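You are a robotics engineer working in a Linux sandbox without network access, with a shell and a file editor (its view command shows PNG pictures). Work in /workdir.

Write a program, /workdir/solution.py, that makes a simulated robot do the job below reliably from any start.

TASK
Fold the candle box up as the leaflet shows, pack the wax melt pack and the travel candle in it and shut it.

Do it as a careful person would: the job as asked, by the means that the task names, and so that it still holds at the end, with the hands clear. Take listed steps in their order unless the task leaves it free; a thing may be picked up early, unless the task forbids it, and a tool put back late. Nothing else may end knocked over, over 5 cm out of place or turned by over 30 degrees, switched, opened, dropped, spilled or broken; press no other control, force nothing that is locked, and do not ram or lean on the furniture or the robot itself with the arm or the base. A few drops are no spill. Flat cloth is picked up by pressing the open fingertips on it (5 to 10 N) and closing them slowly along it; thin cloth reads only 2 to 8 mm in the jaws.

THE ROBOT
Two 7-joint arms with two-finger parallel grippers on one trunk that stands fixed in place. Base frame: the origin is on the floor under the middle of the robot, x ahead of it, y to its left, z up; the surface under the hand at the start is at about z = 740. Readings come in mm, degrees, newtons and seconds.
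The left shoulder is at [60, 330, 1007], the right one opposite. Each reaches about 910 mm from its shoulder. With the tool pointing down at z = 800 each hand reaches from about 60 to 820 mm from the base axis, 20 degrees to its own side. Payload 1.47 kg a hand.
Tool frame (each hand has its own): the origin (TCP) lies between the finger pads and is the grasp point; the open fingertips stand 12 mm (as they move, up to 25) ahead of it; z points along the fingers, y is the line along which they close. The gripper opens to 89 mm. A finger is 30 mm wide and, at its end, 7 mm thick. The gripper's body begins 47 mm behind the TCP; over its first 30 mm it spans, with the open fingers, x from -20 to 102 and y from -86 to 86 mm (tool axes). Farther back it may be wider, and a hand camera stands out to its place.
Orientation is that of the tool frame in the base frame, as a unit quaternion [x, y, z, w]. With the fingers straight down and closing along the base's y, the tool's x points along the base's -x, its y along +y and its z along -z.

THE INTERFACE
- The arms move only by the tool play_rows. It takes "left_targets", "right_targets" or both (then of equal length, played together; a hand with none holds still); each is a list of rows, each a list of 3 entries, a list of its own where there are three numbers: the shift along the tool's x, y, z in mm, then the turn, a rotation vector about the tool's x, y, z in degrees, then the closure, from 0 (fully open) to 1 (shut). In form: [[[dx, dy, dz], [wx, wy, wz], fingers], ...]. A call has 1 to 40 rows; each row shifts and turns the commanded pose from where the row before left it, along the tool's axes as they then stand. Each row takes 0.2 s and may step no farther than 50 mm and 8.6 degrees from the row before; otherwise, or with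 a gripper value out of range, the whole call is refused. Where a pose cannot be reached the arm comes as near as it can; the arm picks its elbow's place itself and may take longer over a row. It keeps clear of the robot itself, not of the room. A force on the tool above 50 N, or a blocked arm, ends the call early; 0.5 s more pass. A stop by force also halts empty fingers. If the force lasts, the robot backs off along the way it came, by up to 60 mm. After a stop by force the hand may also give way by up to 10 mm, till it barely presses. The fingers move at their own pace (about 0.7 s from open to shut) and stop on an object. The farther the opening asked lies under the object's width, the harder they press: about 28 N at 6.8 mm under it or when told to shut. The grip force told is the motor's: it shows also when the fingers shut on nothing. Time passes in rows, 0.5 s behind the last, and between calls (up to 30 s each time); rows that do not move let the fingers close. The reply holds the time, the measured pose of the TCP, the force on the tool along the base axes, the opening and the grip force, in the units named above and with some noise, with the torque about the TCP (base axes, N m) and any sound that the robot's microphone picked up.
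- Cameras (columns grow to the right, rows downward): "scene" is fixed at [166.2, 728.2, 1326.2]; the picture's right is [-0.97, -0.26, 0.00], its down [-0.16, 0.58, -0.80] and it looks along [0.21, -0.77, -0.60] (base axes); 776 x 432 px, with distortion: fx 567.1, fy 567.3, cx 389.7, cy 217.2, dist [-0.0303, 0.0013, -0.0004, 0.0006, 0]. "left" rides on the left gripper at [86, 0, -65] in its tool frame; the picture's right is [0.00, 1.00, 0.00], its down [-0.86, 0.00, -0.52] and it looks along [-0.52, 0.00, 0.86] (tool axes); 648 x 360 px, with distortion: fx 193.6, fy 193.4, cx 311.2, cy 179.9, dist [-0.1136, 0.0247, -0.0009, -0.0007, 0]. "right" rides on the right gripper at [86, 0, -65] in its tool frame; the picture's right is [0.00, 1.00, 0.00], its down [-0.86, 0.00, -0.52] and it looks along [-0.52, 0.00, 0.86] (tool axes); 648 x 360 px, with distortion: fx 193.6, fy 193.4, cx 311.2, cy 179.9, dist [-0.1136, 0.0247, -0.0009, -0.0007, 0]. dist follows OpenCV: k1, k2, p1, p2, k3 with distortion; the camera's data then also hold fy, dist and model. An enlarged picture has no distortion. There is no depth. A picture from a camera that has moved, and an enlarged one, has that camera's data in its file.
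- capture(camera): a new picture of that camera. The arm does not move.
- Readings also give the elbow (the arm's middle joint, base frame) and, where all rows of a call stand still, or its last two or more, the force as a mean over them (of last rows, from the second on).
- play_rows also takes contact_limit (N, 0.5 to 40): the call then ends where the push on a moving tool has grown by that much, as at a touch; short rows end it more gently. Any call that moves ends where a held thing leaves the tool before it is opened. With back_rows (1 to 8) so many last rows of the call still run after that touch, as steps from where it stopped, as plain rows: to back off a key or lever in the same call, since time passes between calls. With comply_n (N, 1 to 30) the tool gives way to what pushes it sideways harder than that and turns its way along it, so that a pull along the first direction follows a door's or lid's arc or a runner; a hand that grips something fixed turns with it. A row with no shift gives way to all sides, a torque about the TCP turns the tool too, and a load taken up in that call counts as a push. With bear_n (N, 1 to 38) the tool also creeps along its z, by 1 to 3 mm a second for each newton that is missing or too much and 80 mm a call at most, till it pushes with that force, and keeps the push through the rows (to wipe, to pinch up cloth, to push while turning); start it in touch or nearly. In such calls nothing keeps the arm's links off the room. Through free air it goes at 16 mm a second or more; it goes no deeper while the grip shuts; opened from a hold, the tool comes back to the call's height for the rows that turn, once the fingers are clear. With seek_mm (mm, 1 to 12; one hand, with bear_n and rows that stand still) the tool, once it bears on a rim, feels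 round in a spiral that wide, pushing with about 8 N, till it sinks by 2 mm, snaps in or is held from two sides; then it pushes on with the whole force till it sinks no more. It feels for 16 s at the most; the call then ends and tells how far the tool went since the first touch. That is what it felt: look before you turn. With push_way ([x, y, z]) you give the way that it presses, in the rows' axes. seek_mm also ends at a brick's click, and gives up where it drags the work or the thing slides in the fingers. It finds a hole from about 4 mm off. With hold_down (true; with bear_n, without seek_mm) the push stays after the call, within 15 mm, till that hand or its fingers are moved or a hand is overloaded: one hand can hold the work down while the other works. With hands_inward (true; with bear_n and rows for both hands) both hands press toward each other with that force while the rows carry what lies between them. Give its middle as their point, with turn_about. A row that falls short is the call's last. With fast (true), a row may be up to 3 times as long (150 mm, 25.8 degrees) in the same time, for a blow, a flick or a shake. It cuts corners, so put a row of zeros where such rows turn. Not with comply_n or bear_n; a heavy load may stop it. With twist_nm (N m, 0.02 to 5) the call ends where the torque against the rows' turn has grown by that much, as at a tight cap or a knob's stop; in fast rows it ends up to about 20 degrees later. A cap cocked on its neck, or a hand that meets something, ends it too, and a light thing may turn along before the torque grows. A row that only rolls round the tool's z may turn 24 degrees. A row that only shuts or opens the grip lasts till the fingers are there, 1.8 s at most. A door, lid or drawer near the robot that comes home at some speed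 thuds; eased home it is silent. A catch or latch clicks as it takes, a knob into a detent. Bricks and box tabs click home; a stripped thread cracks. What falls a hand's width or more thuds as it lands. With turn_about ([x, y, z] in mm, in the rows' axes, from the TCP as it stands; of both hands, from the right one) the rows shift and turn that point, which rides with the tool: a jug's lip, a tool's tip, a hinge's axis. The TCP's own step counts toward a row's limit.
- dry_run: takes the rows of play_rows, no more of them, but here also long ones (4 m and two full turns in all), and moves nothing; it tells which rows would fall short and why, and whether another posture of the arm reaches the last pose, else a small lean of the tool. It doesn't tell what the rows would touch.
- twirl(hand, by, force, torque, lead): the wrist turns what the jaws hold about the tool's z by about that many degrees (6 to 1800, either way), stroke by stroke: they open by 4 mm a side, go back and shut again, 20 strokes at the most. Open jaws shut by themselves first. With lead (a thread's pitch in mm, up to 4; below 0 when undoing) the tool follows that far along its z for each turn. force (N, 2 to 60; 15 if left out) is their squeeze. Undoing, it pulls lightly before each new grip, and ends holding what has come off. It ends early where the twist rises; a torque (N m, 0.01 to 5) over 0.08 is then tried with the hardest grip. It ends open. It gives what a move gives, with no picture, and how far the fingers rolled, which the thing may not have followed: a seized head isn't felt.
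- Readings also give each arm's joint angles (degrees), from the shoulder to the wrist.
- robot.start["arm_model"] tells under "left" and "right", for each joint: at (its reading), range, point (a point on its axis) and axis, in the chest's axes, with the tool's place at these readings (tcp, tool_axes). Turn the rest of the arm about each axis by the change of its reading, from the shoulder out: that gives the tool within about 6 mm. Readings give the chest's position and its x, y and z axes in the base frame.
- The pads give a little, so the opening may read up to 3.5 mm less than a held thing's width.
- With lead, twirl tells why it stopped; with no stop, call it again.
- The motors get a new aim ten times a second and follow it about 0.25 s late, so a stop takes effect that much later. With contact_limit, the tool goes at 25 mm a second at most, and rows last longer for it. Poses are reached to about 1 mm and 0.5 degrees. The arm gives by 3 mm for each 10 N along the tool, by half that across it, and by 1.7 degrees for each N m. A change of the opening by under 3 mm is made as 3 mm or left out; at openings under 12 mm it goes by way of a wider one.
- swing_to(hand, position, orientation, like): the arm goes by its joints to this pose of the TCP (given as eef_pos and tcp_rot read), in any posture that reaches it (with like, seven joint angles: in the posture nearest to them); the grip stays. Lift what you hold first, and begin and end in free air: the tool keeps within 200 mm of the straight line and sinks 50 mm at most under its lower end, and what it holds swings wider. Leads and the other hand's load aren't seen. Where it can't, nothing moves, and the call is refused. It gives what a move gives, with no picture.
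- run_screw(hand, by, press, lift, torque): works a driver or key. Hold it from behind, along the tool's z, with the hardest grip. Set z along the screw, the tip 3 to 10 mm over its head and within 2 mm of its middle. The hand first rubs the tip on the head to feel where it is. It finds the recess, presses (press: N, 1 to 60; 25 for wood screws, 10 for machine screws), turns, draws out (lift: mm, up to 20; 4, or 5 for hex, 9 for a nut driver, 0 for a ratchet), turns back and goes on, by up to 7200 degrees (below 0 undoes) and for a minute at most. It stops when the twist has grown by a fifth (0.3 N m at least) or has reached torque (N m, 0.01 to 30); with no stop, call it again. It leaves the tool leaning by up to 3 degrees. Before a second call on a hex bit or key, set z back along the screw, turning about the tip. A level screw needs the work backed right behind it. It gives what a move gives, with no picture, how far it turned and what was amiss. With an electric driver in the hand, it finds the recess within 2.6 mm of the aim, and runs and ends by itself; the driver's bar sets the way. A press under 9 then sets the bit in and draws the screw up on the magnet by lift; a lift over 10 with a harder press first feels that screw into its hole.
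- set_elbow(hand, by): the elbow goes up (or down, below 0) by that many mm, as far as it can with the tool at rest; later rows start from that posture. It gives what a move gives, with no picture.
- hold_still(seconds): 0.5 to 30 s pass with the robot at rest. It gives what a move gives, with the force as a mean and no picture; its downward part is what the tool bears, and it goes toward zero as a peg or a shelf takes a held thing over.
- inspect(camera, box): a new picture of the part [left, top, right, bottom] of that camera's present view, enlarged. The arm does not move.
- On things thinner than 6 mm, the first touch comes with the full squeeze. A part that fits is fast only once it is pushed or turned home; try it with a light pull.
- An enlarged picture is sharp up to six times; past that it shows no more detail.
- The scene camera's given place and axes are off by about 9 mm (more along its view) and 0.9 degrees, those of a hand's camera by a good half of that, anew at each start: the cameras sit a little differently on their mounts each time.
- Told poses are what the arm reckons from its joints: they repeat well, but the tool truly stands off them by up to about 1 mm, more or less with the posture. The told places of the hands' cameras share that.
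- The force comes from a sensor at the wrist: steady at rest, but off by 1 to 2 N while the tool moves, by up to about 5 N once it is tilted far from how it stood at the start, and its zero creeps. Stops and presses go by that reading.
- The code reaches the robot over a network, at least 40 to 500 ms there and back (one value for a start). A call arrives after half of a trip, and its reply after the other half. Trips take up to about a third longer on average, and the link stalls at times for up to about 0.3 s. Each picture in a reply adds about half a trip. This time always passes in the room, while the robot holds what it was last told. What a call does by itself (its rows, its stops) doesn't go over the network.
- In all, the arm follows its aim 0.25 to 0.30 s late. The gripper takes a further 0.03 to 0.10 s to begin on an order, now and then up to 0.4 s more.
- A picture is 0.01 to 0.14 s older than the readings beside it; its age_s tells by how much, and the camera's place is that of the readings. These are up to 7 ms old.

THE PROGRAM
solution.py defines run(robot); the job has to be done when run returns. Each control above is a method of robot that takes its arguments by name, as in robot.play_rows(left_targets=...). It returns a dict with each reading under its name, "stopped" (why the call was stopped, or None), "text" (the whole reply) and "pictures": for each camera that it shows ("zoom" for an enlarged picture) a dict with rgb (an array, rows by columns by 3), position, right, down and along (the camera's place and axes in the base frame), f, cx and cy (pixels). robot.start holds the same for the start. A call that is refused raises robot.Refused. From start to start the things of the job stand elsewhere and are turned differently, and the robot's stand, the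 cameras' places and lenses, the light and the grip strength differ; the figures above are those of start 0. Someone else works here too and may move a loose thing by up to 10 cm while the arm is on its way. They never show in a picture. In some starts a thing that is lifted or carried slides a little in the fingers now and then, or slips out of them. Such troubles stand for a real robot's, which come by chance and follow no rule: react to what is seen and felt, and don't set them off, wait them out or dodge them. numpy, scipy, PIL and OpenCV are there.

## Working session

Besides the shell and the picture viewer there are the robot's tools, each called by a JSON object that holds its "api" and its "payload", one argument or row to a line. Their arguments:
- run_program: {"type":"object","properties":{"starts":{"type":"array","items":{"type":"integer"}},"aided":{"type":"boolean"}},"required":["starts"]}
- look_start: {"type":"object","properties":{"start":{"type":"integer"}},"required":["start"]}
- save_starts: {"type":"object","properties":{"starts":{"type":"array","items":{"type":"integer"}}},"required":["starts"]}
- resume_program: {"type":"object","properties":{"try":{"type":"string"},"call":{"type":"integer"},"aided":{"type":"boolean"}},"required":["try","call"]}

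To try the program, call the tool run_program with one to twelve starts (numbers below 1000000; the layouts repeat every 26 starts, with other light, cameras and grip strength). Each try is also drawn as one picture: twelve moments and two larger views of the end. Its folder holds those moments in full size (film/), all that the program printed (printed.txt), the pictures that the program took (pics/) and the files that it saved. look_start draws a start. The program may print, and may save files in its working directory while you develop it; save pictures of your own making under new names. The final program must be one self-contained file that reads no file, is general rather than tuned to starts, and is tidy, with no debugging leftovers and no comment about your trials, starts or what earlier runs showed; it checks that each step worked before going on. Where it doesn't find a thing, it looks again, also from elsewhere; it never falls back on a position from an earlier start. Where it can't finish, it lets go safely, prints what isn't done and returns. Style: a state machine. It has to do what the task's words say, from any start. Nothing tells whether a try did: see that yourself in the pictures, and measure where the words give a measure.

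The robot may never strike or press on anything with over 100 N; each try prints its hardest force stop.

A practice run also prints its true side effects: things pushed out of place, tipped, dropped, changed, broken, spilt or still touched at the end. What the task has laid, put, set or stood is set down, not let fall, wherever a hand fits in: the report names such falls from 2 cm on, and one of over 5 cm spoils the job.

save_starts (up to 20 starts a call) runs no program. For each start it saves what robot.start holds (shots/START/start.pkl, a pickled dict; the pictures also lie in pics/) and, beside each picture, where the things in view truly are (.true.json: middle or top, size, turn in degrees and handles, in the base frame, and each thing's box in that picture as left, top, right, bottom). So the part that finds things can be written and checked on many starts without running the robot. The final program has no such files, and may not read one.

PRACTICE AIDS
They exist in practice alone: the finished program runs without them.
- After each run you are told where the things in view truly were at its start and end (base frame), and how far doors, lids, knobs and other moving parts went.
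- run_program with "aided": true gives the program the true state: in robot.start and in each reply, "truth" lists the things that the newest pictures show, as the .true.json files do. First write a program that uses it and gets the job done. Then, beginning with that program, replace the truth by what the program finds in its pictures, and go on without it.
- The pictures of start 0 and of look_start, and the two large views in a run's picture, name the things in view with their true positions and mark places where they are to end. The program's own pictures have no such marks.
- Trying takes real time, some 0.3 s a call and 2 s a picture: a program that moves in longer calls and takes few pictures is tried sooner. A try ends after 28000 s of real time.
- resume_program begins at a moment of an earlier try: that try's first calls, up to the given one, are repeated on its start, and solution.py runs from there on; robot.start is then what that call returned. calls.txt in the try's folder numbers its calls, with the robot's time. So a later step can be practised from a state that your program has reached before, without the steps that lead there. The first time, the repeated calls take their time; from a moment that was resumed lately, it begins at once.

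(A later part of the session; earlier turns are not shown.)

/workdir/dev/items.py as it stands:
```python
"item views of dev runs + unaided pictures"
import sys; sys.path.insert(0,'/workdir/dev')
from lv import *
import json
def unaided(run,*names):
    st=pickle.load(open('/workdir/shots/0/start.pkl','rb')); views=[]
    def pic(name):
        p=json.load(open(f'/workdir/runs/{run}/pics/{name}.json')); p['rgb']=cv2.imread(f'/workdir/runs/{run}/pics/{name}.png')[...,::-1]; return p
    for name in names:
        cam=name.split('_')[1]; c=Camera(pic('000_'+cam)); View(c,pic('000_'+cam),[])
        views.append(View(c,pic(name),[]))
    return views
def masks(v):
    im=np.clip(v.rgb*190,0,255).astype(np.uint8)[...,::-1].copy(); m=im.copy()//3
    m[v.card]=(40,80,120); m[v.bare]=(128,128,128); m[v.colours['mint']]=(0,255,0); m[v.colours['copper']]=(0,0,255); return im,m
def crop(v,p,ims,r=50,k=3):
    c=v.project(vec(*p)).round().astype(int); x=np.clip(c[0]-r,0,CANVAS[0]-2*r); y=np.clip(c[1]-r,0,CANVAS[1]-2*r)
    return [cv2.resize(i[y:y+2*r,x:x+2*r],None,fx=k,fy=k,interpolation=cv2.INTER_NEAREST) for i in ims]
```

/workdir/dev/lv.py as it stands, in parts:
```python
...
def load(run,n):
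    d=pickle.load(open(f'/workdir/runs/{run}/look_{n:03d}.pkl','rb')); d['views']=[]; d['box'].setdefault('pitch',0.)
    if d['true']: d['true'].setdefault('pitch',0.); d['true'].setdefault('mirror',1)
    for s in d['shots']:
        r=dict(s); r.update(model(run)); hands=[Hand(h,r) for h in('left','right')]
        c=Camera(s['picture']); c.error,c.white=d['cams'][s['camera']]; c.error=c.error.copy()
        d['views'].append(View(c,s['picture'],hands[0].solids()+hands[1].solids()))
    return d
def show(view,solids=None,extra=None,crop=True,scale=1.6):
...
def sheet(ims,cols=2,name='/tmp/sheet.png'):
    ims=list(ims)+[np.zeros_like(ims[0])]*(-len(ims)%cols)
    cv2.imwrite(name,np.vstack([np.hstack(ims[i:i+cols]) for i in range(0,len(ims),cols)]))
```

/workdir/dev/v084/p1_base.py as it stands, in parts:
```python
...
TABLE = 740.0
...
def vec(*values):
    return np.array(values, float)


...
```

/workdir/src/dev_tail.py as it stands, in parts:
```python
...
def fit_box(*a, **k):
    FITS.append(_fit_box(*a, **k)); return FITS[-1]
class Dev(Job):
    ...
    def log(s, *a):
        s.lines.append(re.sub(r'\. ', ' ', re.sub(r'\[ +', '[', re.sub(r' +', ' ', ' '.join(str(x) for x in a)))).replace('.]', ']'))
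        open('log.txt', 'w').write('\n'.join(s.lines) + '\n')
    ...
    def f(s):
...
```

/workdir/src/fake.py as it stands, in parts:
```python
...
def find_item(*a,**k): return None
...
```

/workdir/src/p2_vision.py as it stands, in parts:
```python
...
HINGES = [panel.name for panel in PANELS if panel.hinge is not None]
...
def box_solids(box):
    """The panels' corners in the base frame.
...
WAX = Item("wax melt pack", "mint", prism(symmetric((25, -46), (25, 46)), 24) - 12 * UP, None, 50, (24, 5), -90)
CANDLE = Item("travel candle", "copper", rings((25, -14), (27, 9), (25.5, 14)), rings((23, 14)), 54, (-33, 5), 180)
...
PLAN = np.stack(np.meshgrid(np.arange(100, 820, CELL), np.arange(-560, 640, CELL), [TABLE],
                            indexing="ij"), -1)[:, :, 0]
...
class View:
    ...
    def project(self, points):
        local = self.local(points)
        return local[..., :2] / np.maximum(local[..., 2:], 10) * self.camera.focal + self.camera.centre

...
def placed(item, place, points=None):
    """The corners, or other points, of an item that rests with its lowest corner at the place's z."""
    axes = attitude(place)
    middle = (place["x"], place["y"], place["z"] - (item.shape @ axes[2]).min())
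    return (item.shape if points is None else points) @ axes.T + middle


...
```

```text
truly, parts that move: candle box lid turns from 90 (shut) to 0 (open) degrees: -0 at the start, -0 to 74.6 on the way, 73.7 at the end; candle box lid flap turns from 90 (shut) to 0 (open) degrees: 0 at the start, 0 to 109.8 on the way, 64.8 at the end; candle box right lid wing turns from 90 (shut) to 0 (open) degrees: 0 at the start, 0 to 97 on the way, 85.5 at the end; candle box left lid wing turns from 90 (shut) to 0 (open) degrees: 0 at the start, -0.5 to 95.2 on the way, 85.4 at the end; candle box back wall turns from 90 (shut) to 0 (open) degrees: -0 at the start, -0.6 to 90.8 on the way, 83.8 at the end; candle box right back ear turns from 90 (shut) to 0 (open) degrees: 0 at the start, 0 to 142.8 on the way, 88.8 at the end; candle box left back ear turns from 90 (shut) to 0 (open) degrees: 0 at the start, 0 to 141.3 on the way, 88.8 at the end; candle box right front ear turns from 90 (shut) to 0 (open) degrees: -0 at the start, -0 to 142.5 on the way, 89.5 at the end
pack_wax: the wax melt pack slipped out.
pack_candle: the travel candle slipped out.
Not done: tuck flap and the steps after it.

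start 19: the program ran to its end; ended at 778 s after 441 calls; force stops 0; side effects: none; picture: runs/085_start19/film.png
truly, at the start (base frame, mm): candle box middle [326.0, 112.0, 741.0], turned -146.0 degrees; wax melt pack middle [523.0, -121.0, 752.0], turned -86.0 degrees; candle box inside top [327.0, 111.0, 743.0], turned -146.0 degrees; travel candle middle [533.0, 144.0, 754.0], turned -88.0 degrees; candle box lid flap middle [457.0, -84.0, 741.0], turned to 0.0 degrees (shut 90.0, open 0.0); yellow t-shirt middle [340.0, 386.0, 768.0], its own corners (two of the hem, then the upper outer ends) [[277.0, 404.0, 742.0], [306.0, 317.0, 742.0], [336.0, 290.0, 741.0], [296.0, 468.0, 741.0]], the middle of its top edge [440.0, 365.0, 742.0], 20% lying open; folded yellow t-shirt middle [620.0, 377.0, 771.0], turned -89.0 degrees; candle box lid middle [416.0, -23.0, 741.0], turned to -0.0 degrees (shut 90.0, open 0.0); candle box right lid wing middle [352.0, -68.0, 741.0], turned to 0.0 degrees (shut 90.0, open 0.0); candle box left front ear middle [352.0, 232.0, 741.0], turned to -0.0 degrees (shut 90.0, open 0.0); candle box left lid wing middle [483.0, 19.0, 741.0], turned to 0.0 degrees (shut 90.0, open 0.0); folded yellow t-shirt middle [630.0, 381.0, 750.0], turned -91.0 degrees; candle box left side middle [399.0, 162.0, 741.0], turned to -0.0 degrees (shut 90.0, open 0.0); candle box back wall middle [372.0, 43.0, 741.0], turned to -0.0 degrees (shut 90.0, open 0.0); box leaflet middle [693.0, 10.0, 873.0], turned -89.0 degrees; candle box right back ear middle [298.0, -6.0, 741.0], turned to 0.0 degrees (shut 90.0, open 0.0)
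truly, at the end (base frame, mm): candle box middle [463.0, 65.0, 741.0], turned -179.0 degrees; candle box inside top [463.0, 63.0, 743.0], turned -179.0 degrees; candle box wall top middle [461.0, 126.0, 781.0], turned to 85.9 degrees (shut 90.0, open 0.0); candle box lid flap middle [461.0, 118.0, 765.0], turned to 85.6 degrees (shut 90.0, open 0.0); candle box inner wall middle [461.0, 122.0, 762.0], turned to 93.0 degrees (shut 90.0, open 0.0); candle box front wall middle [461.0, 129.0, 761.0], turned to 89.2 degrees (shut 90.0, open 0.0); candle box lid middle [463.0, 58.0, 780.0], turned to 93.6 degrees (shut 90.0, open 0.0); candle box right lid wing middle [398.0, 59.0, 766.0], turned to 86.9 degrees (shut 90.0, open 0.0); candle box right side middle [393.0, 63.0, 761.0], turned to 89.0 degrees (shut 90.0, open 0.0); candle box left lid wing middle [528.0, 62.0, 766.0], turned to 86.9 degrees (shut 90.0, open 0.0); candle box left side middle [532.0, 67.0, 761.0], turned to 89.0 degrees (shut 90.0, open 0.0); candle box back wall middle [464.0, 0.0, 761.0], turned to 86.7 degrees (shut 90.0, open 0.0); candle box left back ear middle [511.0, 5.0, 761.0], turned to 89.2 degrees (shut 90.0, open 0.0); box leaflet middle [693.0, 10.0, 873.0], turned -89.0 degrees; yellow t-shirt middle [340.0, 386.0, 768.0], its own corners (two of the hem, then the upper outer ends) [[277.0, 404.0, 742.0], [306.0, 317.0, 742.0], [336.0, 290.0, 741.0], [296.0, 468.0, 741.0]], the middle of its top edge [440.0, 365.0, 742.0], 21% lying open; folded yellow t-shirt middle [620.0, 377.0, 771.0], turned -89.0 degrees
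truly, parts that move: candle box lid flap turns from 90 (shut) to 0 (open) degrees: 0 at the start, 0 to 109.2 on the way, 85.6 at the end; candle box lid turns from 90 (shut) to 0 (open) degrees: -0 at the start, -0.3 to 93.6 on the way, 93.6 at the end; candle box right lid wing turns from 90 (shut) to 0 (open) degrees: 0 at the start, 0 to 97.5 on the way, 86.9 at the end; candle box left front ear turns from 90 (shut) to 0 (open) degrees: -0 at the start, -0 to 141.9 on the way, 89.5 at the end; candle box left lid wing turns from 90 (shut) to 0 (open) degrees: 0 at the start, -0.6 to 95.2 on the way, 86.9 at the end; candle box left side turns from 90 (shut) to 0 (open) degrees: -0 at the start, -0 to 127.2 on the way, 89 at the end; candle box back wall turns from 90 (shut) to 0 (open) degrees: -0 at the start, -0.9 to 90.6 on the way, 86.7 at the end; candle box right back ear turns from 90 (shut) to 0 (open) degrees: 0 at the start, 0 to 142.2 on the way, 89.2 at the end
pack_wax: the wax melt pack slipped out.
pack_candle: the travel candle slipped out.
The box is folded, packed and shut.

start 20: the program ran to its end; ended at 730 s after 479 calls; force stops 0; side effects: none; picture: runs/085_start20/film.png
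truly, at the start (base frame, mm): candle box middle [422.0, 12.0, 741.0], turned 5.0 degrees; wax melt pack middle [611.0, -189.0, 752.0], turned -74.0 degrees; candle box inside top [422.0, 14.0, 743.0], turned 5.0 degrees; travel candle middle [589.0, 127.0, 754.0], turned -82.0 degrees; candle box inner wall middle [434.0, -117.0, 741.0], turned to 0.0 degrees (shut 90.0, open 0.0); candle box wall top middle [432.0, -94.0, 741.0], turned to -0.0 degrees (shut 90.0, open 0.0); candle box front wall middle [430.0, -72.0, 741.0], turned to -0.0 degrees (shut 90.0, open 0.0); candle box lid middle [407.0, 173.0, 741.0], turned to 0.0 degrees (shut 90.0, open 0.0); candle box back wall middle [414.0, 95.0, 741.0], turned to -0.0 degrees (shut 90.0, open 0.0); candle box right front ear middle [518.0, -64.0, 741.0], turned to -0.0 degrees (shut 90.0, open 0.0); candle box right lid wing middle [485.0, 183.0, 741.0], turned to 0.0 degrees (shut 90.0, open 0.0); candle box left front ear middle [342.0, -81.0, 741.0], turned to -0.0 degrees (shut 90.0, open 0.0); candle box right back ear middle [502.0, 103.0, 741.0], turned to 0.0 degrees (shut 90.0, open 0.0); towel middle [469.0, -311.0, 759.0], its own corners [[376.0, -314.0, 741.0], [459.0, -355.0, 741.0], [593.0, -332.0, 741.0], [540.0, -306.0, 772.0]], 20% lying open; candle box lid flap middle [400.0, 247.0, 741.0], turned to 0.0 degrees (shut 90.0, open 0.0); candle box left lid wing middle [328.0, 169.0, 741.0], turned to 0.0 degrees (shut 90.0, open 0.0)
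truly, at the end (base frame, mm): candle box middle [438.0, -16.0, 741.0], turned 0.0 degrees; wax melt pack middle [611.0, -182.0, 752.0], turned -76.0 degrees; candle box inside top [438.0, -14.0, 743.0], turned 0.0 degrees; travel candle middle [589.0, 127.0, 754.0], turned -82.0 degrees; candle box lid flap middle [439.0, 153.0, 870.0], turned to 54.9 degrees (shut 90.0, open 0.0); candle box lid middle [439.0, 116.0, 813.0], turned to 0.5 degrees (shut 90.0, open 0.0); candle box right front ear middle [484.0, -77.0, 762.0], turned to 89.5 degrees (shut 90.0, open 0.0); candle box left lid wing middle [365.0, 110.0, 822.0], turned to 48.4 degrees (shut 90.0, open 0.0); candle box right lid wing middle [513.0, 110.0, 822.0], turned to 46.5 degrees (shut 90.0, open 0.0); towel middle [469.0, -311.0, 759.0], its own corners [[376.0, -314.0, 741.0], [459.0, -355.0, 741.0], [593.0, -332.0, 741.0], [540.0, -306.0, 772.0]], 20% lying open; candle box wall top middle [438.0, -77.0, 781.0], turned to 79.6 degrees (shut 90.0, open 0.0); candle box right side middle [508.0, -16.0, 761.0], turned to 88.5 degrees (shut 90.0, open 0.0); candle box front wall middle [438.0, -80.0, 761.0], turned to 89.3 degrees (shut 90.0, open 0.0); candle box inner wall middle [438.0, -73.0, 762.0], turned to 99.2 degrees (shut 90.0, open 0.0); yellow t-shirt middle [440.0, 386.0, 768.0], its own corners (two of the hem, then the upper outer ends) [[377.0, 404.0, 742.0], [406.0, 317.0, 742.0], [436.0, 290.0, 741.0], [396.0, 468.0, 741.0]], the middle of its top edge [540.0, 365.0, 742.0], 21% lying open; pink tray middle [730.0, -373.0, 754.0], turned -90.0 degrees
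truly, parts that move: candle box inner wall turns from 90 (shut) to 0 (open) degrees: 0 at the start, 0 to 120.7 on the way, 99.2 at the end; candle box wall top turns from 90 (shut) to 0 (open) degrees: -0 at the start, -0 to 83.3 on the way, 79.6 at the end; candle box front wall turns from 90 (shut) to 0 (open) degrees: -0 at the start, -2.2 to 91.4 on the way, 89.3 at the end; candle box lid turns from 90 (shut) to 0 (open) degrees: 0 at the start, -1.7 to 10.8 on the way, 0.5 at the end; candle box back wall turns from 90 (shut) to 0 (open) degrees: -0 at the start, -0.6 to 90.7 on the way, 46.3 at the end; candle box right front ear turns from 90 (shut) to 0 (open) degrees: -0 at the start, -0.3 to 141.6 on the way, 89.5 at the end; candle box right lid wing turns from 90 (shut) to 0 (open) degrees: 0 at the start, -1 to 94.7 on the way, 46.5 at the end; candle box left front ear turns from 90 (shut) to 0 (open) degrees: -0 at the start, -0 to 143.2 on the way, 89.5 at the end
pack_wax: the box was not to be made out.
pack_wax: the box was not to be made out.
pack_wax: the box was not to be made out.
pack_wax: the box was not to be made out.
pack_wax: the box was not to be made out.
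pack_wax: the box was not to be made out.
pack_wax: the box was not to be made out.
Not done: check item and the steps after it.
```

```bash
cd /workdir; for n in 20 13 7; do echo "--- $n"; L=runs/085_start$n/log.txt; k=$(grep -n "FAILED the box was not" $L | head -1 | cut -d: -f1); sed -n "$((k-22)),$((k+1))p" $L | cut -c1-150; done
```

```text
--- 20
#210 t450 L1578 K K[-0.4 -0.5 -1.4]@[0 206 67] w2.9 FL=100 BW=40 RBE=83 LBE=84 box[-1 5 23 1 20] 
#211 t453 L1579 wait w2.9 box[-1 5 23 1 20] 
#212 t457 L1581 K FL=55 LID=0 BW=46 box[2 -2 0 0 0] 
#213 t458 L1583 K box[2 -2 0 0 0] 
 loc24 0.94 [-0.6 1 0.2] back 45/46 lid 3/0
== pack_wax #215 t458 real1025 
#216 t460 L1699 K 
#217 t465 L1699 F 
 loc25 0.89 [-0.4 0.8 0.6] 
 seek26 wax [-170.8 -175.6 12 ] tilt 0/0 err [1 1.5 0 ] [-2 0 0]
#221 t467 L1711 F 
 seek27 wax [-170.8 -175.6 12 ] tilt 0/0 err [0 1.2 0 ] [-0.8 0 0 ]
#223 t469 L1711 F 
 seek28 wax [-170.8 -175.6 12 ] tilt 0/0 err [0.2 1.5 0 ] [-0.5 0 0 ]
#225 t470 L1711 F 
#226 t472 L1730 F 
#227 t474 L1733 F w49.7 
#228 t475 L1734 F w49.7 t pack[611 -189 799] 
#231 t477 L1737 K w49.7 
#234 t479 L1737 K w49.7 
#237 t481 L1737 K w49.7 
 loc31 0.78
FAILED the box was not to be made out
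#238 t482 L1109 K w49.7 
--- 13
#317 t594 L1711 F box[1 2 0 0 0] 
 seek47 tra [-183.6 -91.9 14 ] tilt 0/0 err [-0.9 1.5 0 ] [73 0 0]
#319 t596 L1711 F candle[532 150 754] box[1 2 0 0 0] 
 seek48 tra [-166.5 -34.9 14 ] tilt 0/0 err [-0.2 1.5 0 ] [73 0 0]
#321 t598 L1714 F candle[521 112 754] box[1 2 0 0 0] 
== pack_candle #321 t598 real1295 
#322 t600 L1699 K box[1 2 0 0 0] 
#323 t601 L1699 F box[1 2 0 0 0] 
 loc49 0.79 [-0.3 -2.6 0.1] 
 seek50 tra [-156.7 1.1 14 ] tilt 0/0 err [0 1.8 0 ] [70 0 0]
#327 t603 L1711 F box[0 3 0 0 0] 
 seek51 tra [-156.7 1.1 14 ] tilt 0/0 err [-1.1 2.2 0 ] [70 0 0]
#329 t604 L1711 F box[0 3 0 0 0] 
 seek52 tra [-156.7 1.1 14 ] tilt 0/0 err [-1.5 1.5 0 ] [70 0 0]
#331 t606 L1711 F box[0 3 0 0 0] 
#332 t608 L1730 F box[0 3 0 0 0] 
#333 t610 L1733 F w54.0 box[0 3 0 0 0] 
#334 t611 L1734 F w54.0 candle[520 113 802] box[0 3 0 0 0] 
#337 t613 L1737 K w54.0 box[0 3 0 0 0] 
#340 t615 L1737 K w54.0 box[0 3 0 0 0] 
#343 t617 L1737 K w54.0 box[0 3 0 0 0] 
 loc55 0.69
FAILED the box was not to be made out
#344 t620 L1104 F w54.0 candle[520 113 754] box[0 3 0 0 0] stopped in row 14 (left hand): the force on the tool changed by as much as was asked; the c
--- 7
#287 t501 L1711 F 
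 seek42 tra [-177.4 -110.3 14 ] tilt 0/0 err [0.6 -0.6 0 ] [-68 0 0]
#289 t503 L1711 F candle[522 163 754] 
 seek43 tra [-182.2 -56.3 14 ] tilt 0/0 err [0.8 -0.8 0 ] [-69 0 0]
#291 t505 L1714 F 
== pack_candle #291 t505 real1125 
#292 t506 L1699 K 
#293 t507 L1699 F 
 loc44 0.89 [-0.9 1.9 0.3] 
 seek45 tra [-182.4 -57 14 ] tilt 0/0 err [0 0 0] [-69 0 0]
#297 t508 L1711 F box[1 -2 0 0 0] 
 seek46 tra [-182.4 -57 14 ] tilt 0/0 err [0.8 0.2 0 ] [-69 0 0]
#299 t510 L1711 F box[1 -2 0 0 0] 
 seek47 tra [-182.4 -57 14 ] tilt 0/0 err [1.5 -0.1 0 ] [-69 0 0]
#301 t510 L1711 F box[1 -2 0 0 0] 
#302 t512 L1730 F box[1 -2 0 0 0] 
#303 t514 L1733 F F[0 0.8 -2.3]@[-185 -57 9] w54.0 box[1 -2 0 0 0] 
#304 t516 L1734 F w54.0 candle[521 163 801] box[1 -2 0 0 0] 
#307 t517 L1737 K w54.0 box[1 -2 0 0 0] 
#310 t518 L1737 K w54.0 box[1 -2 0 0 0] 
#313 t520 L1737 K w54.0 box[1 -2 0 0 0] 
 loc50 0.83
FAILED the box was not to be made out
#314 t523 L1104 F w54.0 candle[522 164 754] box[1 -2 0 0 0] stopped in row 14 (left hand): the force on the tool changed by as much as was asked; the 
```

```bash
cd /workdir; cat > /tmp/t5.py <<'EOF'
import sys,re; sys.path.insert(0,'/workdir/dev')
from lv import *
def fitof(L):
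    g=L['box']; folded=[k for k in HINGES if g[k]>3]
    spread={"x": 12, "y": 12, "yaw": 6, "pitch": 0.3, "rise": 0.5, **dict.fromkeys(folded, 2.5)}
    return fit_box(L['views'],g,spread)
ims=[]
for run,ns in (('085_start20',(25,29,30,31)),('085_start13',(49,53,54,55)),('085_start7',(44,48,49,50))):
    for n in ns:
        L=load(run,n); f=fitof(L); t=L['true']
        print(run,n,f.agreement.tolist(),{k:round(f.doubt[k],2) for k in('x','y','yaw')},vec(f.box['x']-t['x'],f.box['y']-t['y'],(f.box['yaw']-t['yaw']+180)%360-180))
        if n==ns[1]: ims+=[show(v,box_solids(f.box),crop=False,scale=.9) for v in L['views']]
sheet(ims,2)
EOF
python /tmp/t5.py
```

```text
085_start20 25 [[259, 283], [132, 155]] {'x': np.float64(0.25), 'y': np.float64(0.35), 'yaw': np.float64(0.19)} [0.4 0.8 0.6]
085_start20 29 [[266, 294], [26, 78]] {'x': np.float64(0.3), 'y': np.float64(1.14), 'yaw': np.float64(0.21)} [-0.1 -1.8  0.4]
085_start20 30 [[206, 238], [36, 75]] {'x': np.float64(0.32), 'y': np.float64(1.34), 'yaw': np.float64(0.21)} [-0.4 -2.   0.3]
085_start20 31 [[190, 214], [22, 65]] {'x': np.float64(0.42), 'y': np.float64(1.33), 'yaw': np.float64(0.25)} [-0.1 -1.4  0.3]
085_start13 49 [[129, 171], [240, 295]] {'x': np.float64(0.3), 'y': np.float64(0.86), 'yaw': np.float64(0.2)} [0.3 2.6 0.1]
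085_start13 53 [[2, 69], [253, 316]] {'x': np.float64(0.29), 'y': np.float64(1.08), 'yaw': np.float64(0.24)} [0.2 3.7 0.5]
085_start13 54 [[3, 70], [223, 257]] {'x': np.float64(0.33), 'y': np.float64(1.26), 'yaw': np.float64(0.24)} [0.8 2.9 0. ]
085_start13 55 [[4, 64], [184, 230]] {'x': np.float64(0.4), 'y': np.float64(1.37), 'yaw': np.float64(0.29)} [0.6 2.9 0.1]
085_start7 44 [[151, 160], [261, 306]] {'x': np.float64(0.29), 'y': np.float64(0.74), 'yaw': np.float64(0.19)} [ 0.9 -1.8  0.3]
085_start7 48 [[48, 85], [263, 289]] {'x': np.float64(0.29), 'y': np.float64(1.0), 'yaw': np.float64(0.18)} [ 1.  -0.7  0.3]
085_start7 49 [[46, 87], [238, 266]] {'x': np.float64(0.34), 'y': np.float64(1.14), 'yaw': np.float64(0.21)} [ 1.8 -0.8  0.1]
085_start7 50 [[45, 84], [201, 225]] {'x': np.float64(0.37), 'y': np.float64(1.1), 'yaw': np.float64(0.26)} [ 1.5 -0.9 -0. ]
```

View /tmp/sheet.png

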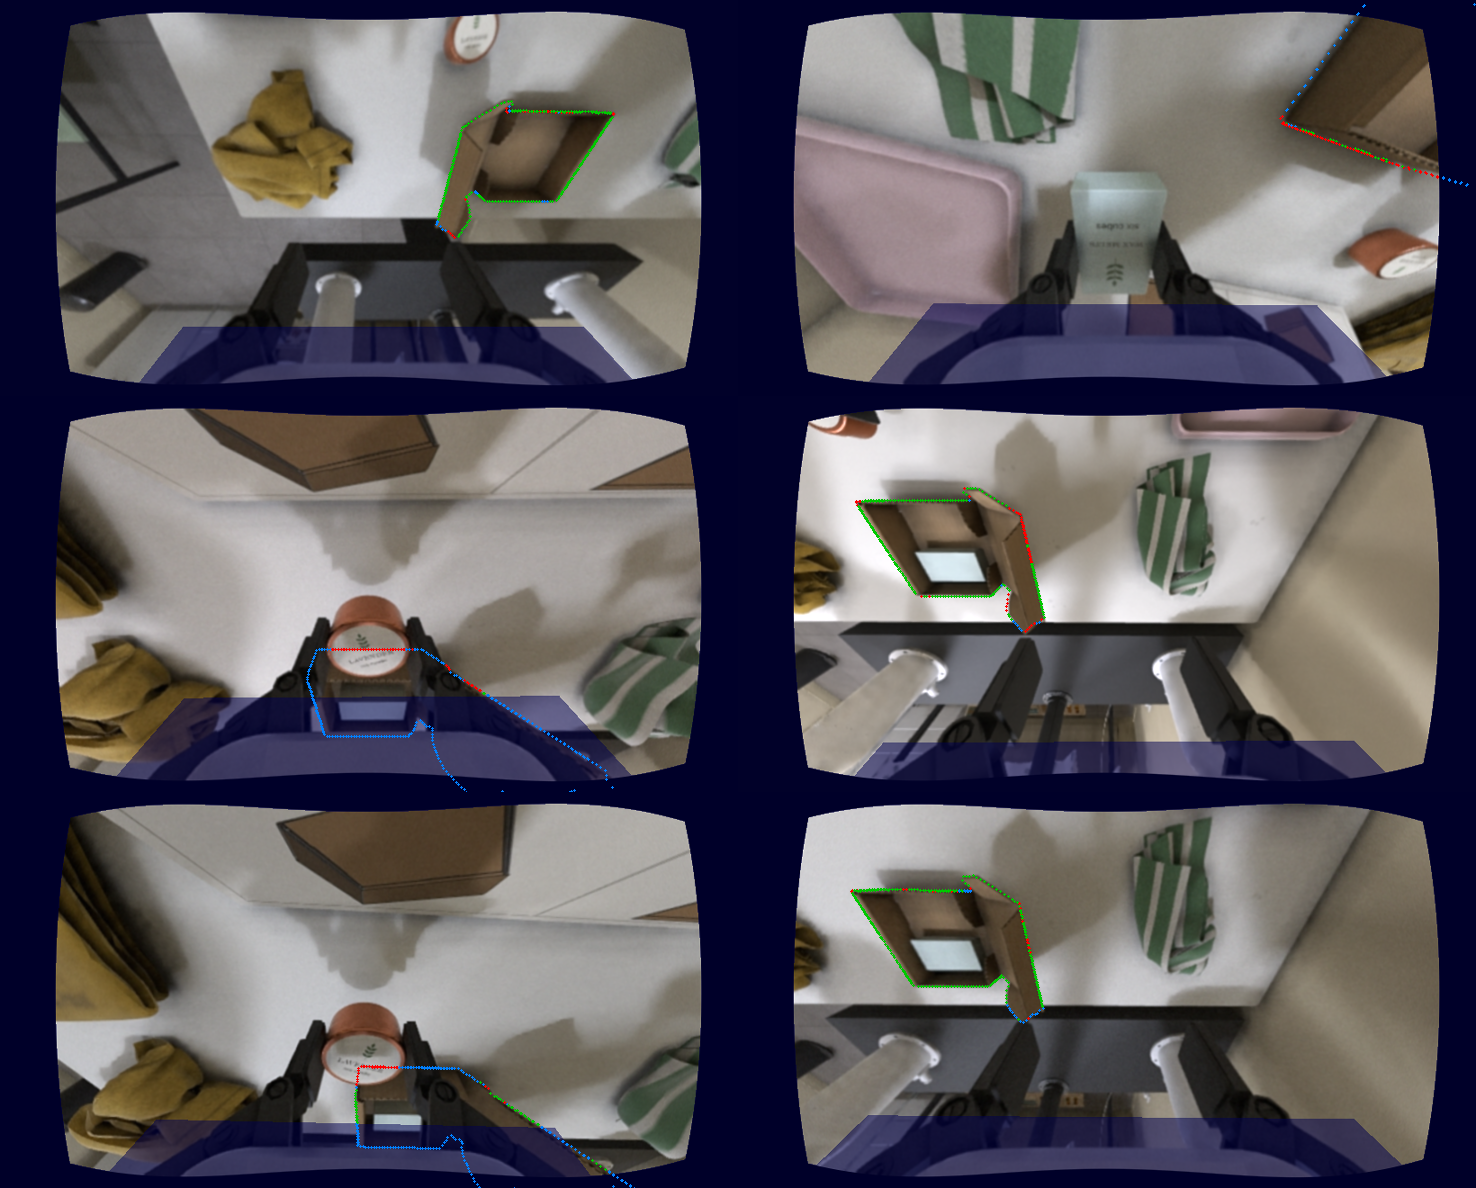

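```bash
cd /workdir; cat > /tmp/t6.py <<'EOF'
import sys,re; sys.path.insert(0,'/workdir/dev')
from lv import *
from multiprocessing import Pool
def one(a):
    run,n=a
    try: L=load(run,n)
    except Exception: return None
    if not L['true']: return None
    g=dict(L['box']); t=L['true']; loose=L['loose'] or {}
    g.update({k:t[k] for k in ('x','y','yaw',*loose)})
    if L['forms']: g.update({k:t[k] for k in L['forms'][0]})
    folded=[k for k in HINGES if g[k]>3]
    spread={"x": 12, "y": 12, "yaw": 6, "pitch": 0.3, "rise": 0.5, **dict.fromkeys(folded, 2.5),**loose}
    f=fit_box(L['views'],g,spread); m,te=f.agreement.sum(0) if len(f.agreement) else (0,1)
    return run,n,L['state'],max(f.doubt[k] for k in('x','y','yaw')),m/max(te,1),np.hypot(f.box['x']-t['x'],f.box['y']-t['y'])
jobs=[]
for d in sorted(glob.glob('/workdir/runs/08[245]_*')):
    if not os.path.exists(d+'/log.txt'): continue
    st=None;k=0
    for line in open(d+'/log.txt'):
        if line.startswith('=='): st=line.split()[1]; k=0
        m=re.match(r' *loc(\d+)',line)
        if m: k+=1; jobs.append(((os.path.basename(d),int(m[1])),k))
if __name__=='__main__':
    R=Pool(2).map(one,[j[0] for j in jobs],8); T={}
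    for r,j in zip(R,jobs):
        if r: T.setdefault((r[2],j[1]),[]).append(r)
    for k,v in T.items():
        a=np.array([r[3:] for r in v]); print(k,len(v),'doubt med %.2f max %.2f'%(np.median(a[:,0]),a[:,0].max()),'match med %.2f min %.2f'%(np.median(a[:,1]),a[:,1].min()),'err med %.1f max %.1f'%(np.median(a[:,2]),a[:,2].max()))
EOF
time OMP_NUM_THREADS=1 python /tmp/t6.py
```

```text
('crease_near_side', 1) 36 doubt med 0.22 max 0.29 match med 0.95 min 0.83 err med 0.9 max 1.8
('crease_near_side', 2) 36 doubt med 0.26 max 0.47 match med 0.94 min 0.78 err med 1.0 max 1.9
('crease_near_side', 3) 36 doubt med 0.32 max 0.44 match med 0.82 min 0.69 err med 0.8 max 1.9
('fold_near_side', 1) 37 doubt med 0.29 max 0.45 match med 0.93 min 0.67 err med 1.1 max 2.0
('fold_near_side', 2) 36 doubt med 0.45 max 0.65 match med 0.92 min 0.65 err med 1.2 max 2.3
('fold_near_side', 3) 35 doubt med 0.32 max 0.61 match med 0.96 min 0.89 err med 1.1 max 2.2
('free_blank', 1) 5 doubt med 0.38 max 0.40 match med 0.83 min 0.81 err med 2.2 max 4.3
('crease_far_side', 1) 30 doubt med 0.39 max 0.51 match med 0.95 min 0.91 err med 1.5 max 3.0
('crease_far_side', 2) 30 doubt med 0.24 max 0.33 match med 0.95 min 0.92 err med 1.3 max 2.1
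('crease_far_side', 3) 30 doubt med 0.27 max 0.43 match med 0.94 min 0.90 err med 0.9 max 2.2
('fold_far_side', 1) 30 doubt med 0.27 max 0.40 match med 0.94 min 0.90 err med 0.8 max 2.0
('fold_far_side', 2) 30 doubt med 0.31 max 0.39 match med 0.95 min 0.90 err med 1.1 max 2.1
('fold_far_side', 3) 30 doubt med 0.38 max 0.52 match med 0.89 min 0.70 err med 0.8 max 2.3
('fold_front_ears', 1) 30 doubt med 0.27 max 0.31 match med 0.90 min 0.85 err med 1.3 max 2.9
('fold_front_ears', 2) 30 doubt med 0.33 max 0.38 match med 0.86 min 0.83 err med 1.3 max 2.6
('fold_back_ears', 1) 30 doubt med 0.25 max 0.34 match med 0.89 min 0.82 err med 1.2 max 2.5
('fold_back_ears', 2) 30 doubt med 0.33 max 0.42 match med 0.86 min 0.72 err med 0.9 max 2.5
('fold_front_wall', 1) 31 doubt med 0.25 max 0.35 match med 0.93 min 0.81 err med 1.7 max 3.0
('fold_front_wall', 2) 31 doubt med 0.28 max 0.48 match med 0.89 min 0.78 err med 1.8 max 3.2
('check_front_wall', 1) 31 doubt med 0.39 max 0.45 match med 0.92 min 0.81 err med 1.4 max 2.4
('fold_front_wall', 3) 30 doubt med 0.66 max 2.14 match med 0.88 min 0.17 err med 1.4 max 5.5
('crease_lid', 1) 29 doubt med 0.52 max 0.57 match med 0.95 min 0.91 err med 1.6 max 2.3
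('crease_lid', 2) 29 doubt med 0.35 max 0.38 match med 0.93 min 0.80 err med 1.9 max 3.0
('pack_wax', 1) 74 doubt med 0.36 max 1.04 match med 0.89 min 0.66 err med 1.9 max 3.5
('pack_wax', 2) 49 doubt med 0.35 max 1.36 match med 0.91 min 0.71 err med 1.8 max 3.5
('pack_candle', 1) 87 doubt med 0.45 max 0.93 match med 0.90 min 0.79 err med 1.9 max 3.4
('pack_candle', 2) 54 doubt med 0.43 max 1.40 match med 0.89 min 0.62 err med 1.7 max 2.8
('tuck_wings', 1) 15 doubt med 0.47 max 0.50 match med 0.83 min 0.76 err med 1.3 max 2.7
('tuck_wings', 2) 15 doubt med 0.54 max 0.96 match med 0.78 min 0.70 err med 1.4 max 2.1
('check_lid', 1) 44 doubt med 0.46 max 0.94 match med 0.98 min 0.92 err med 1.2 max 2.7
('tuck_flap', 1) 16 doubt med 0.29 max 0.42 match med 0.95 min 0.91 err med 0.7 max 2.1
('press_lid', 1) 13 doubt med 0.22 max 0.23 match med 0.98 min 0.96 err med 0.7 max 1.8
('make_room', 1) 30 doubt med 0.52 max 0.64 match med 0.93 min 0.82 err med 1.7 max 3.2
('check_item', 1) 61 doubt med 0.37 max 0.90 match med 0.87 min 0.72 err med 1.8 max 3.3
('lay_item_down', 1) 11 doubt med 0.45 max 0.68 match med 0.91 min 0.84 err med 1.1 max 2.7
('nudge_item', 1) 7 doubt med 0.31 max 0.43 match med 0.88 min 0.84 err med 0.9 max 2.5
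real	1m20.737s
user	2m26.411s
sys	0m10.249s
```

```bash
cd /workdir; for n in 0 16 10 9 1; do echo "--- $n"; L=runs/085_start$n/log.txt; sed -n '/DROP/,$p' $L | grep -E "^==|DROP|FAILED|seek" | sed -E 's/ #[0-9]+ t[0-9]+ real[0-9]+//; s/ err / e/; s/\] \[[^]]*\]$/]/' | tr '\n' '|' | cut -c1-1900; echo; done
```

```text
--- 0
DROP wax melt pack -47|FAILED the wax melt pack slipped out|== check_item | seek33 wax [-24 4.7 28 ] tilt 90/15 e[7.5 -19.2 -9.2]|== pack_wax | seek35 wax [-24.3 4.6 28 ] tilt 90/0 e[12 -5 -16]| seek36 wax [-24.3 4.6 28 ] tilt 90/0 e[8.8 -6.8 -16 ]|== pack_candle | seek38 tra [-203.8 -86.2 14 ] tilt 0/0 e[1.6 0.2 0 ]| seek39 tra [-203.8 -86.2 14 ] tilt 0/0 e[0.5 -0.4 0 ]| seek40 tra [-203.8 -86.2 14 ] tilt 0/0 e[1.2 -0.4 0 ]|DROP travel candle -53|FAILED the travel candle slipped out|== check_item | seek44 tra [-40.4 -27.9 31 ] tilt 98/82 e[-1.5 2.4 -3.4]|== lay_item_down |== check_item | seek47 tra [-2.3 -143.5 14 ] tilt 0/0 e[1.1 0.5 0 ]|== pack_candle | seek49 tra [-1.6 -143.4 14 ] tilt 0/0 e[1.4 0 0 ]| seek50 tra [-1.6 -143.4 14 ] tilt 0/0 e[1 0 0]| seek51 tra [-1.6 -143.4 14 ] tilt 0/0 e[0.6 0 0 ]|FAILED the travel candle did not reach the box's floor|== check_item | seek54 tra [-3.1 -143.4 14 ] tilt 0/0 e[0.8 0.9 0 ]|== pack_candle | seek56 tra [-2.9 -143.2 14 ] tilt 0/0 e[1.1 0.4 0 ]| seek57 tra [-2.9 -143.2 14 ] tilt 0/0 e[0.8 0 0 ]| seek58 tra [-2.9 -143.2 14 ] tilt 0/0 e[0.2 0 0 ]|FAILED the travel candle did not reach the box's floor|== check_item | seek61 tra [-2.2 -143.4 14 ] tilt 0/0 e[1.1 0.1 0 ]|== pack_candle | seek63 tra [-2.3 -143.4 14 ] tilt 0/0 e[1.4 -0.4 0 ]| seek64 tra [-2.3 -143.4 14 ] tilt 0/0 e[0.6 -0.4 0 ]| seek65 tra [-2.3 -143.4 14 ] tilt 0/0 e[0.2 -0.4 0 ]|FAILED the travel candle did not reach the box's floor|== check_item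 | seek68 tra [-3.7 -143.4 14 ] tilt 0/0 e[0.5 0.5 0 ]|== pack_candle | seek70 tra [-3 -143.3 14 ] tilt 0/0 e[0.8 0 0 ]| seek71 tra [-3 -143.3 14 ] tilt 0/0 e[0.8 -0.4 0 ]| seek72 tra [-3 -143.3 14 ] tilt 0/0 e[0.2 -0.4 0 ]|FAILED the travel candle did not reach the box's floor|== check_item | seek75 tra [-3 -143.4 14 ] tilt 0/0 e[0.8 0.1 0 ]|== pack_candle | seek77 tra [-2.8 -143.3 14 ] tilt 0/0 e[0.8 -0.4 0 ]| seek78 

--- 16
DROP wax melt pack -49|FAILED the wax melt pack slipped out|== check_item | seek32 wax [-40.7 6.1 15 ] tilt 0/50 e[1.5 21.5 18.8]|== nudge_item |== check_item | seek35 wax [-40.9 8.4 15 ] tilt 0/0 e[1 0.2 -3 ]|== pack_wax | seek37 wax [-41 6.5 15 ] tilt 0/0 e[1 -3.2 -3 ]| seek38 wax [-41 6.5 15 ] tilt 0/0 e[0.8 -3.2 -3 ]|== pack_candle | seek41 tra [-209.8 -101 14 ] tilt 0/0 e[-0.9 0 0 ]| seek42 tra [-209.8 -101 14 ] tilt 0/0 e[-0.6 -1.1 0 ]| seek43 tra [-209.8 -101 14 ] tilt 0/0 e[-0.6 -0.4 0 ]|DROP travel candle -67|FAILED the travel candle slipped out|== check_item | seek46 tra [-88 -42.7 27 ] tilt 84/90 e[-3.1 -1.6 -0.4]|== lay_item_down |== check_item | seek49 tra [-4.4 -142.9 14 ] tilt 0/0 e[0.2 0.4 0 ]|== pack_candle | seek51 tra [-4.3 -143.2 14 ] tilt 0/0 e[-0.1 -0.5 0 ]| seek52 tra [-4.3 -143.2 14 ] tilt 0/0 e[-0.1 -1.5 0 ]| seek53 tra [-4.3 -143.2 14 ] tilt 0/0 e[-0.1 -0.9 0 ]|== tuck_wings |== check_lid |== make_room |== tuck_wings |== check_lid |== tuck_flap |== check_lid |== tuck_flap |== check_lid |== tuck_flap |== check_lid |

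--- 10
DROP wax melt pack -50|FAILED the wax melt pack slipped out|== check_item | seek36 wax [-8 6.5 15 ] tilt 180/0 e[0.5 -4.2 -3 ]|== pack_wax | seek38 wax [-7.9 6.6 15 ] tilt 180/0 e[2 -2.2 -3 ]| seek39 wax [-7.9 6.6 15 ] tilt 180/0 e[2 -3 -3]| seek40 wax [-7.9 6.6 15 ] tilt 180/0 e[1.5 -3 -3 ]|== pack_candle | seek44 tra [-183.7 -98.9 14 ] tilt 0/0 e[1.1 -1.9 0 ]| seek45 tra [-183.7 -98.9 14 ] tilt 0/0 e[1.1 -1.5 0 ]| seek46 tra [-183.7 -98.9 14 ] tilt 0/0 e[2.6 -1.5 0 ]|DROP travel candle -53|FAILED the travel candle slipped out|== check_item | seek50 tra [-18 -17 31] tilt 138/49 e[2.2 -1.2 -2.9]|== nudge_item |== check_item | seek53 tra [-30.8 -15.7 17 ] tilt 180/0 e[-0.2 1 -3 ]|== pack_candle | seek55 tra [-30.5 -16.9 17 ] tilt 180/0 e[11 -2.4 -3 ]| seek56 tra [-30.5 -16.9 17 ] tilt 180/0 e[1.1 -0.9 -3 ]| seek57 tra [-30.5 -16.9 17 ] tilt 180/0 e[-1.2 0.1 -3 ]|FAILED a finger was stopped above the travel candle|== check_item | seek59 tra [-30.3 -16.4 17 ] tilt 180/82 e[3.2 -11.9 9.3]|== lay_item_down |FAILED the travel candle is not in the fingers|== check_item | seek62 tra [-30.6 -16.3 17 ] tilt 180/0 e[0.9 0.5 -3 ]|== pack_candle | seek64 tra [-30.1 -16.1 17 ] tilt 180/0 e[13.9 -1.1 -3 ]| seek65 tra [-30.1 -16.1 17 ] tilt 180/0 e[1.5 -0.4 -3 ]|== make_room |== tuck_wings |== check_lid |== tuck_flap |== check_lid |== press_lid |== check_lid |

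--- 9
DROP wax melt pack -48|FAILED the wax melt pack slipped out|== check_item | seek36 wax [-40.6 4.1 28 ] tilt 90/68 e[-3.5 0.8 5 ]|== lay_item_down |FAILED the wax melt pack is not in the fingers|== check_item | seek39 wax [-37.4 5.5 28 ] tilt 90/73 e[6.5 -1.5 -0.6]|== lay_item_down |== check_item | seek42 wax [-1.1 -143.3 25 ] tilt 143/0 e[-0.2 7 -13 ]|== pack_wax | seek44 wax [-1.2 -143.4 25 ] tilt 143/0 e[-0.2 7 -13 ]| seek45 wax [-1.2 -143.4 25 ] tilt 143/0 e[0 6.8 -13 ]| seek46 wax [-1.2 -143.4 25 ] tilt 143/0 e[-0.8 6.2 -13 ]|== pack_candle | seek50 tra [-189.7 -100.1 14 ] tilt 0/0 e[-1.2 0.1 0 ]| seek51 tra [-189.7 -100.1 14 ] tilt 0/0 e[-1.4 0.1 0 ]| seek52 tra [-189.7 -100.1 14 ] tilt 0/0 e[-1 0.1 0 ]|DROP travel candle -84|FAILED the travel candle slipped out|== check_item | seek55 tra [-107.4 -35.9 27 ] tilt 84/86 e[-1.5 -0.2 -1.1]|== lay_item_down |== check_item | seek58 tra [1.4 -141.2 14 ] tilt 0/0 e[-1.1 1.4 0 ]|== pack_candle | seek60 tra [0.6 -141.2 14 ] tilt 0/0 e[-1.2 0.6 0 ]| seek61 tra [0.6 -141.2 14 ] tilt 0/0 e[-1.6 0.6 0 ]| seek62 tra [0.6 -141.2 14 ] tilt 0/0 e[-1.4 0.5 0 ]|== make_room |== tuck_wings |== check_lid |== tuck_flap |== check_lid |== press_lid |== check_lid |

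--- 1
DROP travel candle -52|FAILED the travel candle slipped out|== check_item | seek45 tra [-20 4 30] tilt 143/50 e[2.4 -0.8 -1.8]|== nudge_item |== check_item | seek48 tra [-31.3 5 17 ] tilt 180/0 e[-1.2 -3.9 -3 ]|== pack_candle | seek50 tra [-31.1 3.5 17 ] tilt 180/0 e[2.2 -1.5 -3 ]| seek51 tra [-31.1 3.5 17 ] tilt 180/0 e[-4.2 -0.2 -3 ]| seek52 tra [-31.1 3.5 17 ] tilt 180/0 e[-3 0 -3]|== make_room |== tuck_wings |== check_lid |== tuck_flap |== check_lid |== press_lid |== check_lid |
```

```bash
cd /workdir; cat > /tmp/t7.py <<'EOF'
import sys,re; sys.path.insert(0,'/workdir/dev')
from items import *
ims=[]
for run,n,item in (('085_start0',33,WAX),('085_start16',32,WAX),('085_start10',59,CANDLE),('085_start9',42,WAX)):
    L=load(run,n); t=L['truth'][item.name]
    region=np.hypot(PLAN[...,0]-t['centre'][0],PLAN[...,1]-t['centre'][1])<140
    p=find_item(item,L['views'],region,TABLE,L['box']); print(run,{k:round(v) for k,v in p.items()},t['centre'],t['yaw'],t.get('tilt'))
    row=[]
    for v in L['views']:
        im,m=masks(v); cv2.polylines(m,[cv2.convexHull(v.project(placed(item,p)).round().astype(np.int32))],True,(255,0,255),1)
        row+=crop(v,t['centre'],(im,m),60,2)
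    ims.append(np.hstack(row))
cv2.imwrite('/tmp/sheet.png',np.vstack(ims))
EOF
python /tmp/t7.py; grep -B3 -A3 "loc.*0\.[0-5][0-9]" runs/08[245]_*/log.txt | grep loc | head
```

```text
085_start0 {'yaw': -2, 'roll': 15, 'pitch': -1, 'x': 364, 'y': 60, 'z': 740} [357.0, 79.0, 768.0] 97.0 90
085_start16 {'yaw': -14, 'roll': -48, 'pitch': 14, 'x': 518, 'y': 74, 'z': 740} [516.0, 53.0, 755.0] 0.0 0
085_start10 {'yaw': 191, 'roll': 0, 'pitch': 82, 'x': 424, 'y': 120, 'z': 740} [421.0, 132.0, 757.0] -73.0 180
085_start9 {'yaw': 92, 'roll': 0, 'pitch': 0, 'x': 390, 'y': 160, 'z': 740} [390.0, 153.0, 765.0] -90.0 143
runs/082_start325/log.txt: loc26 0.23
```

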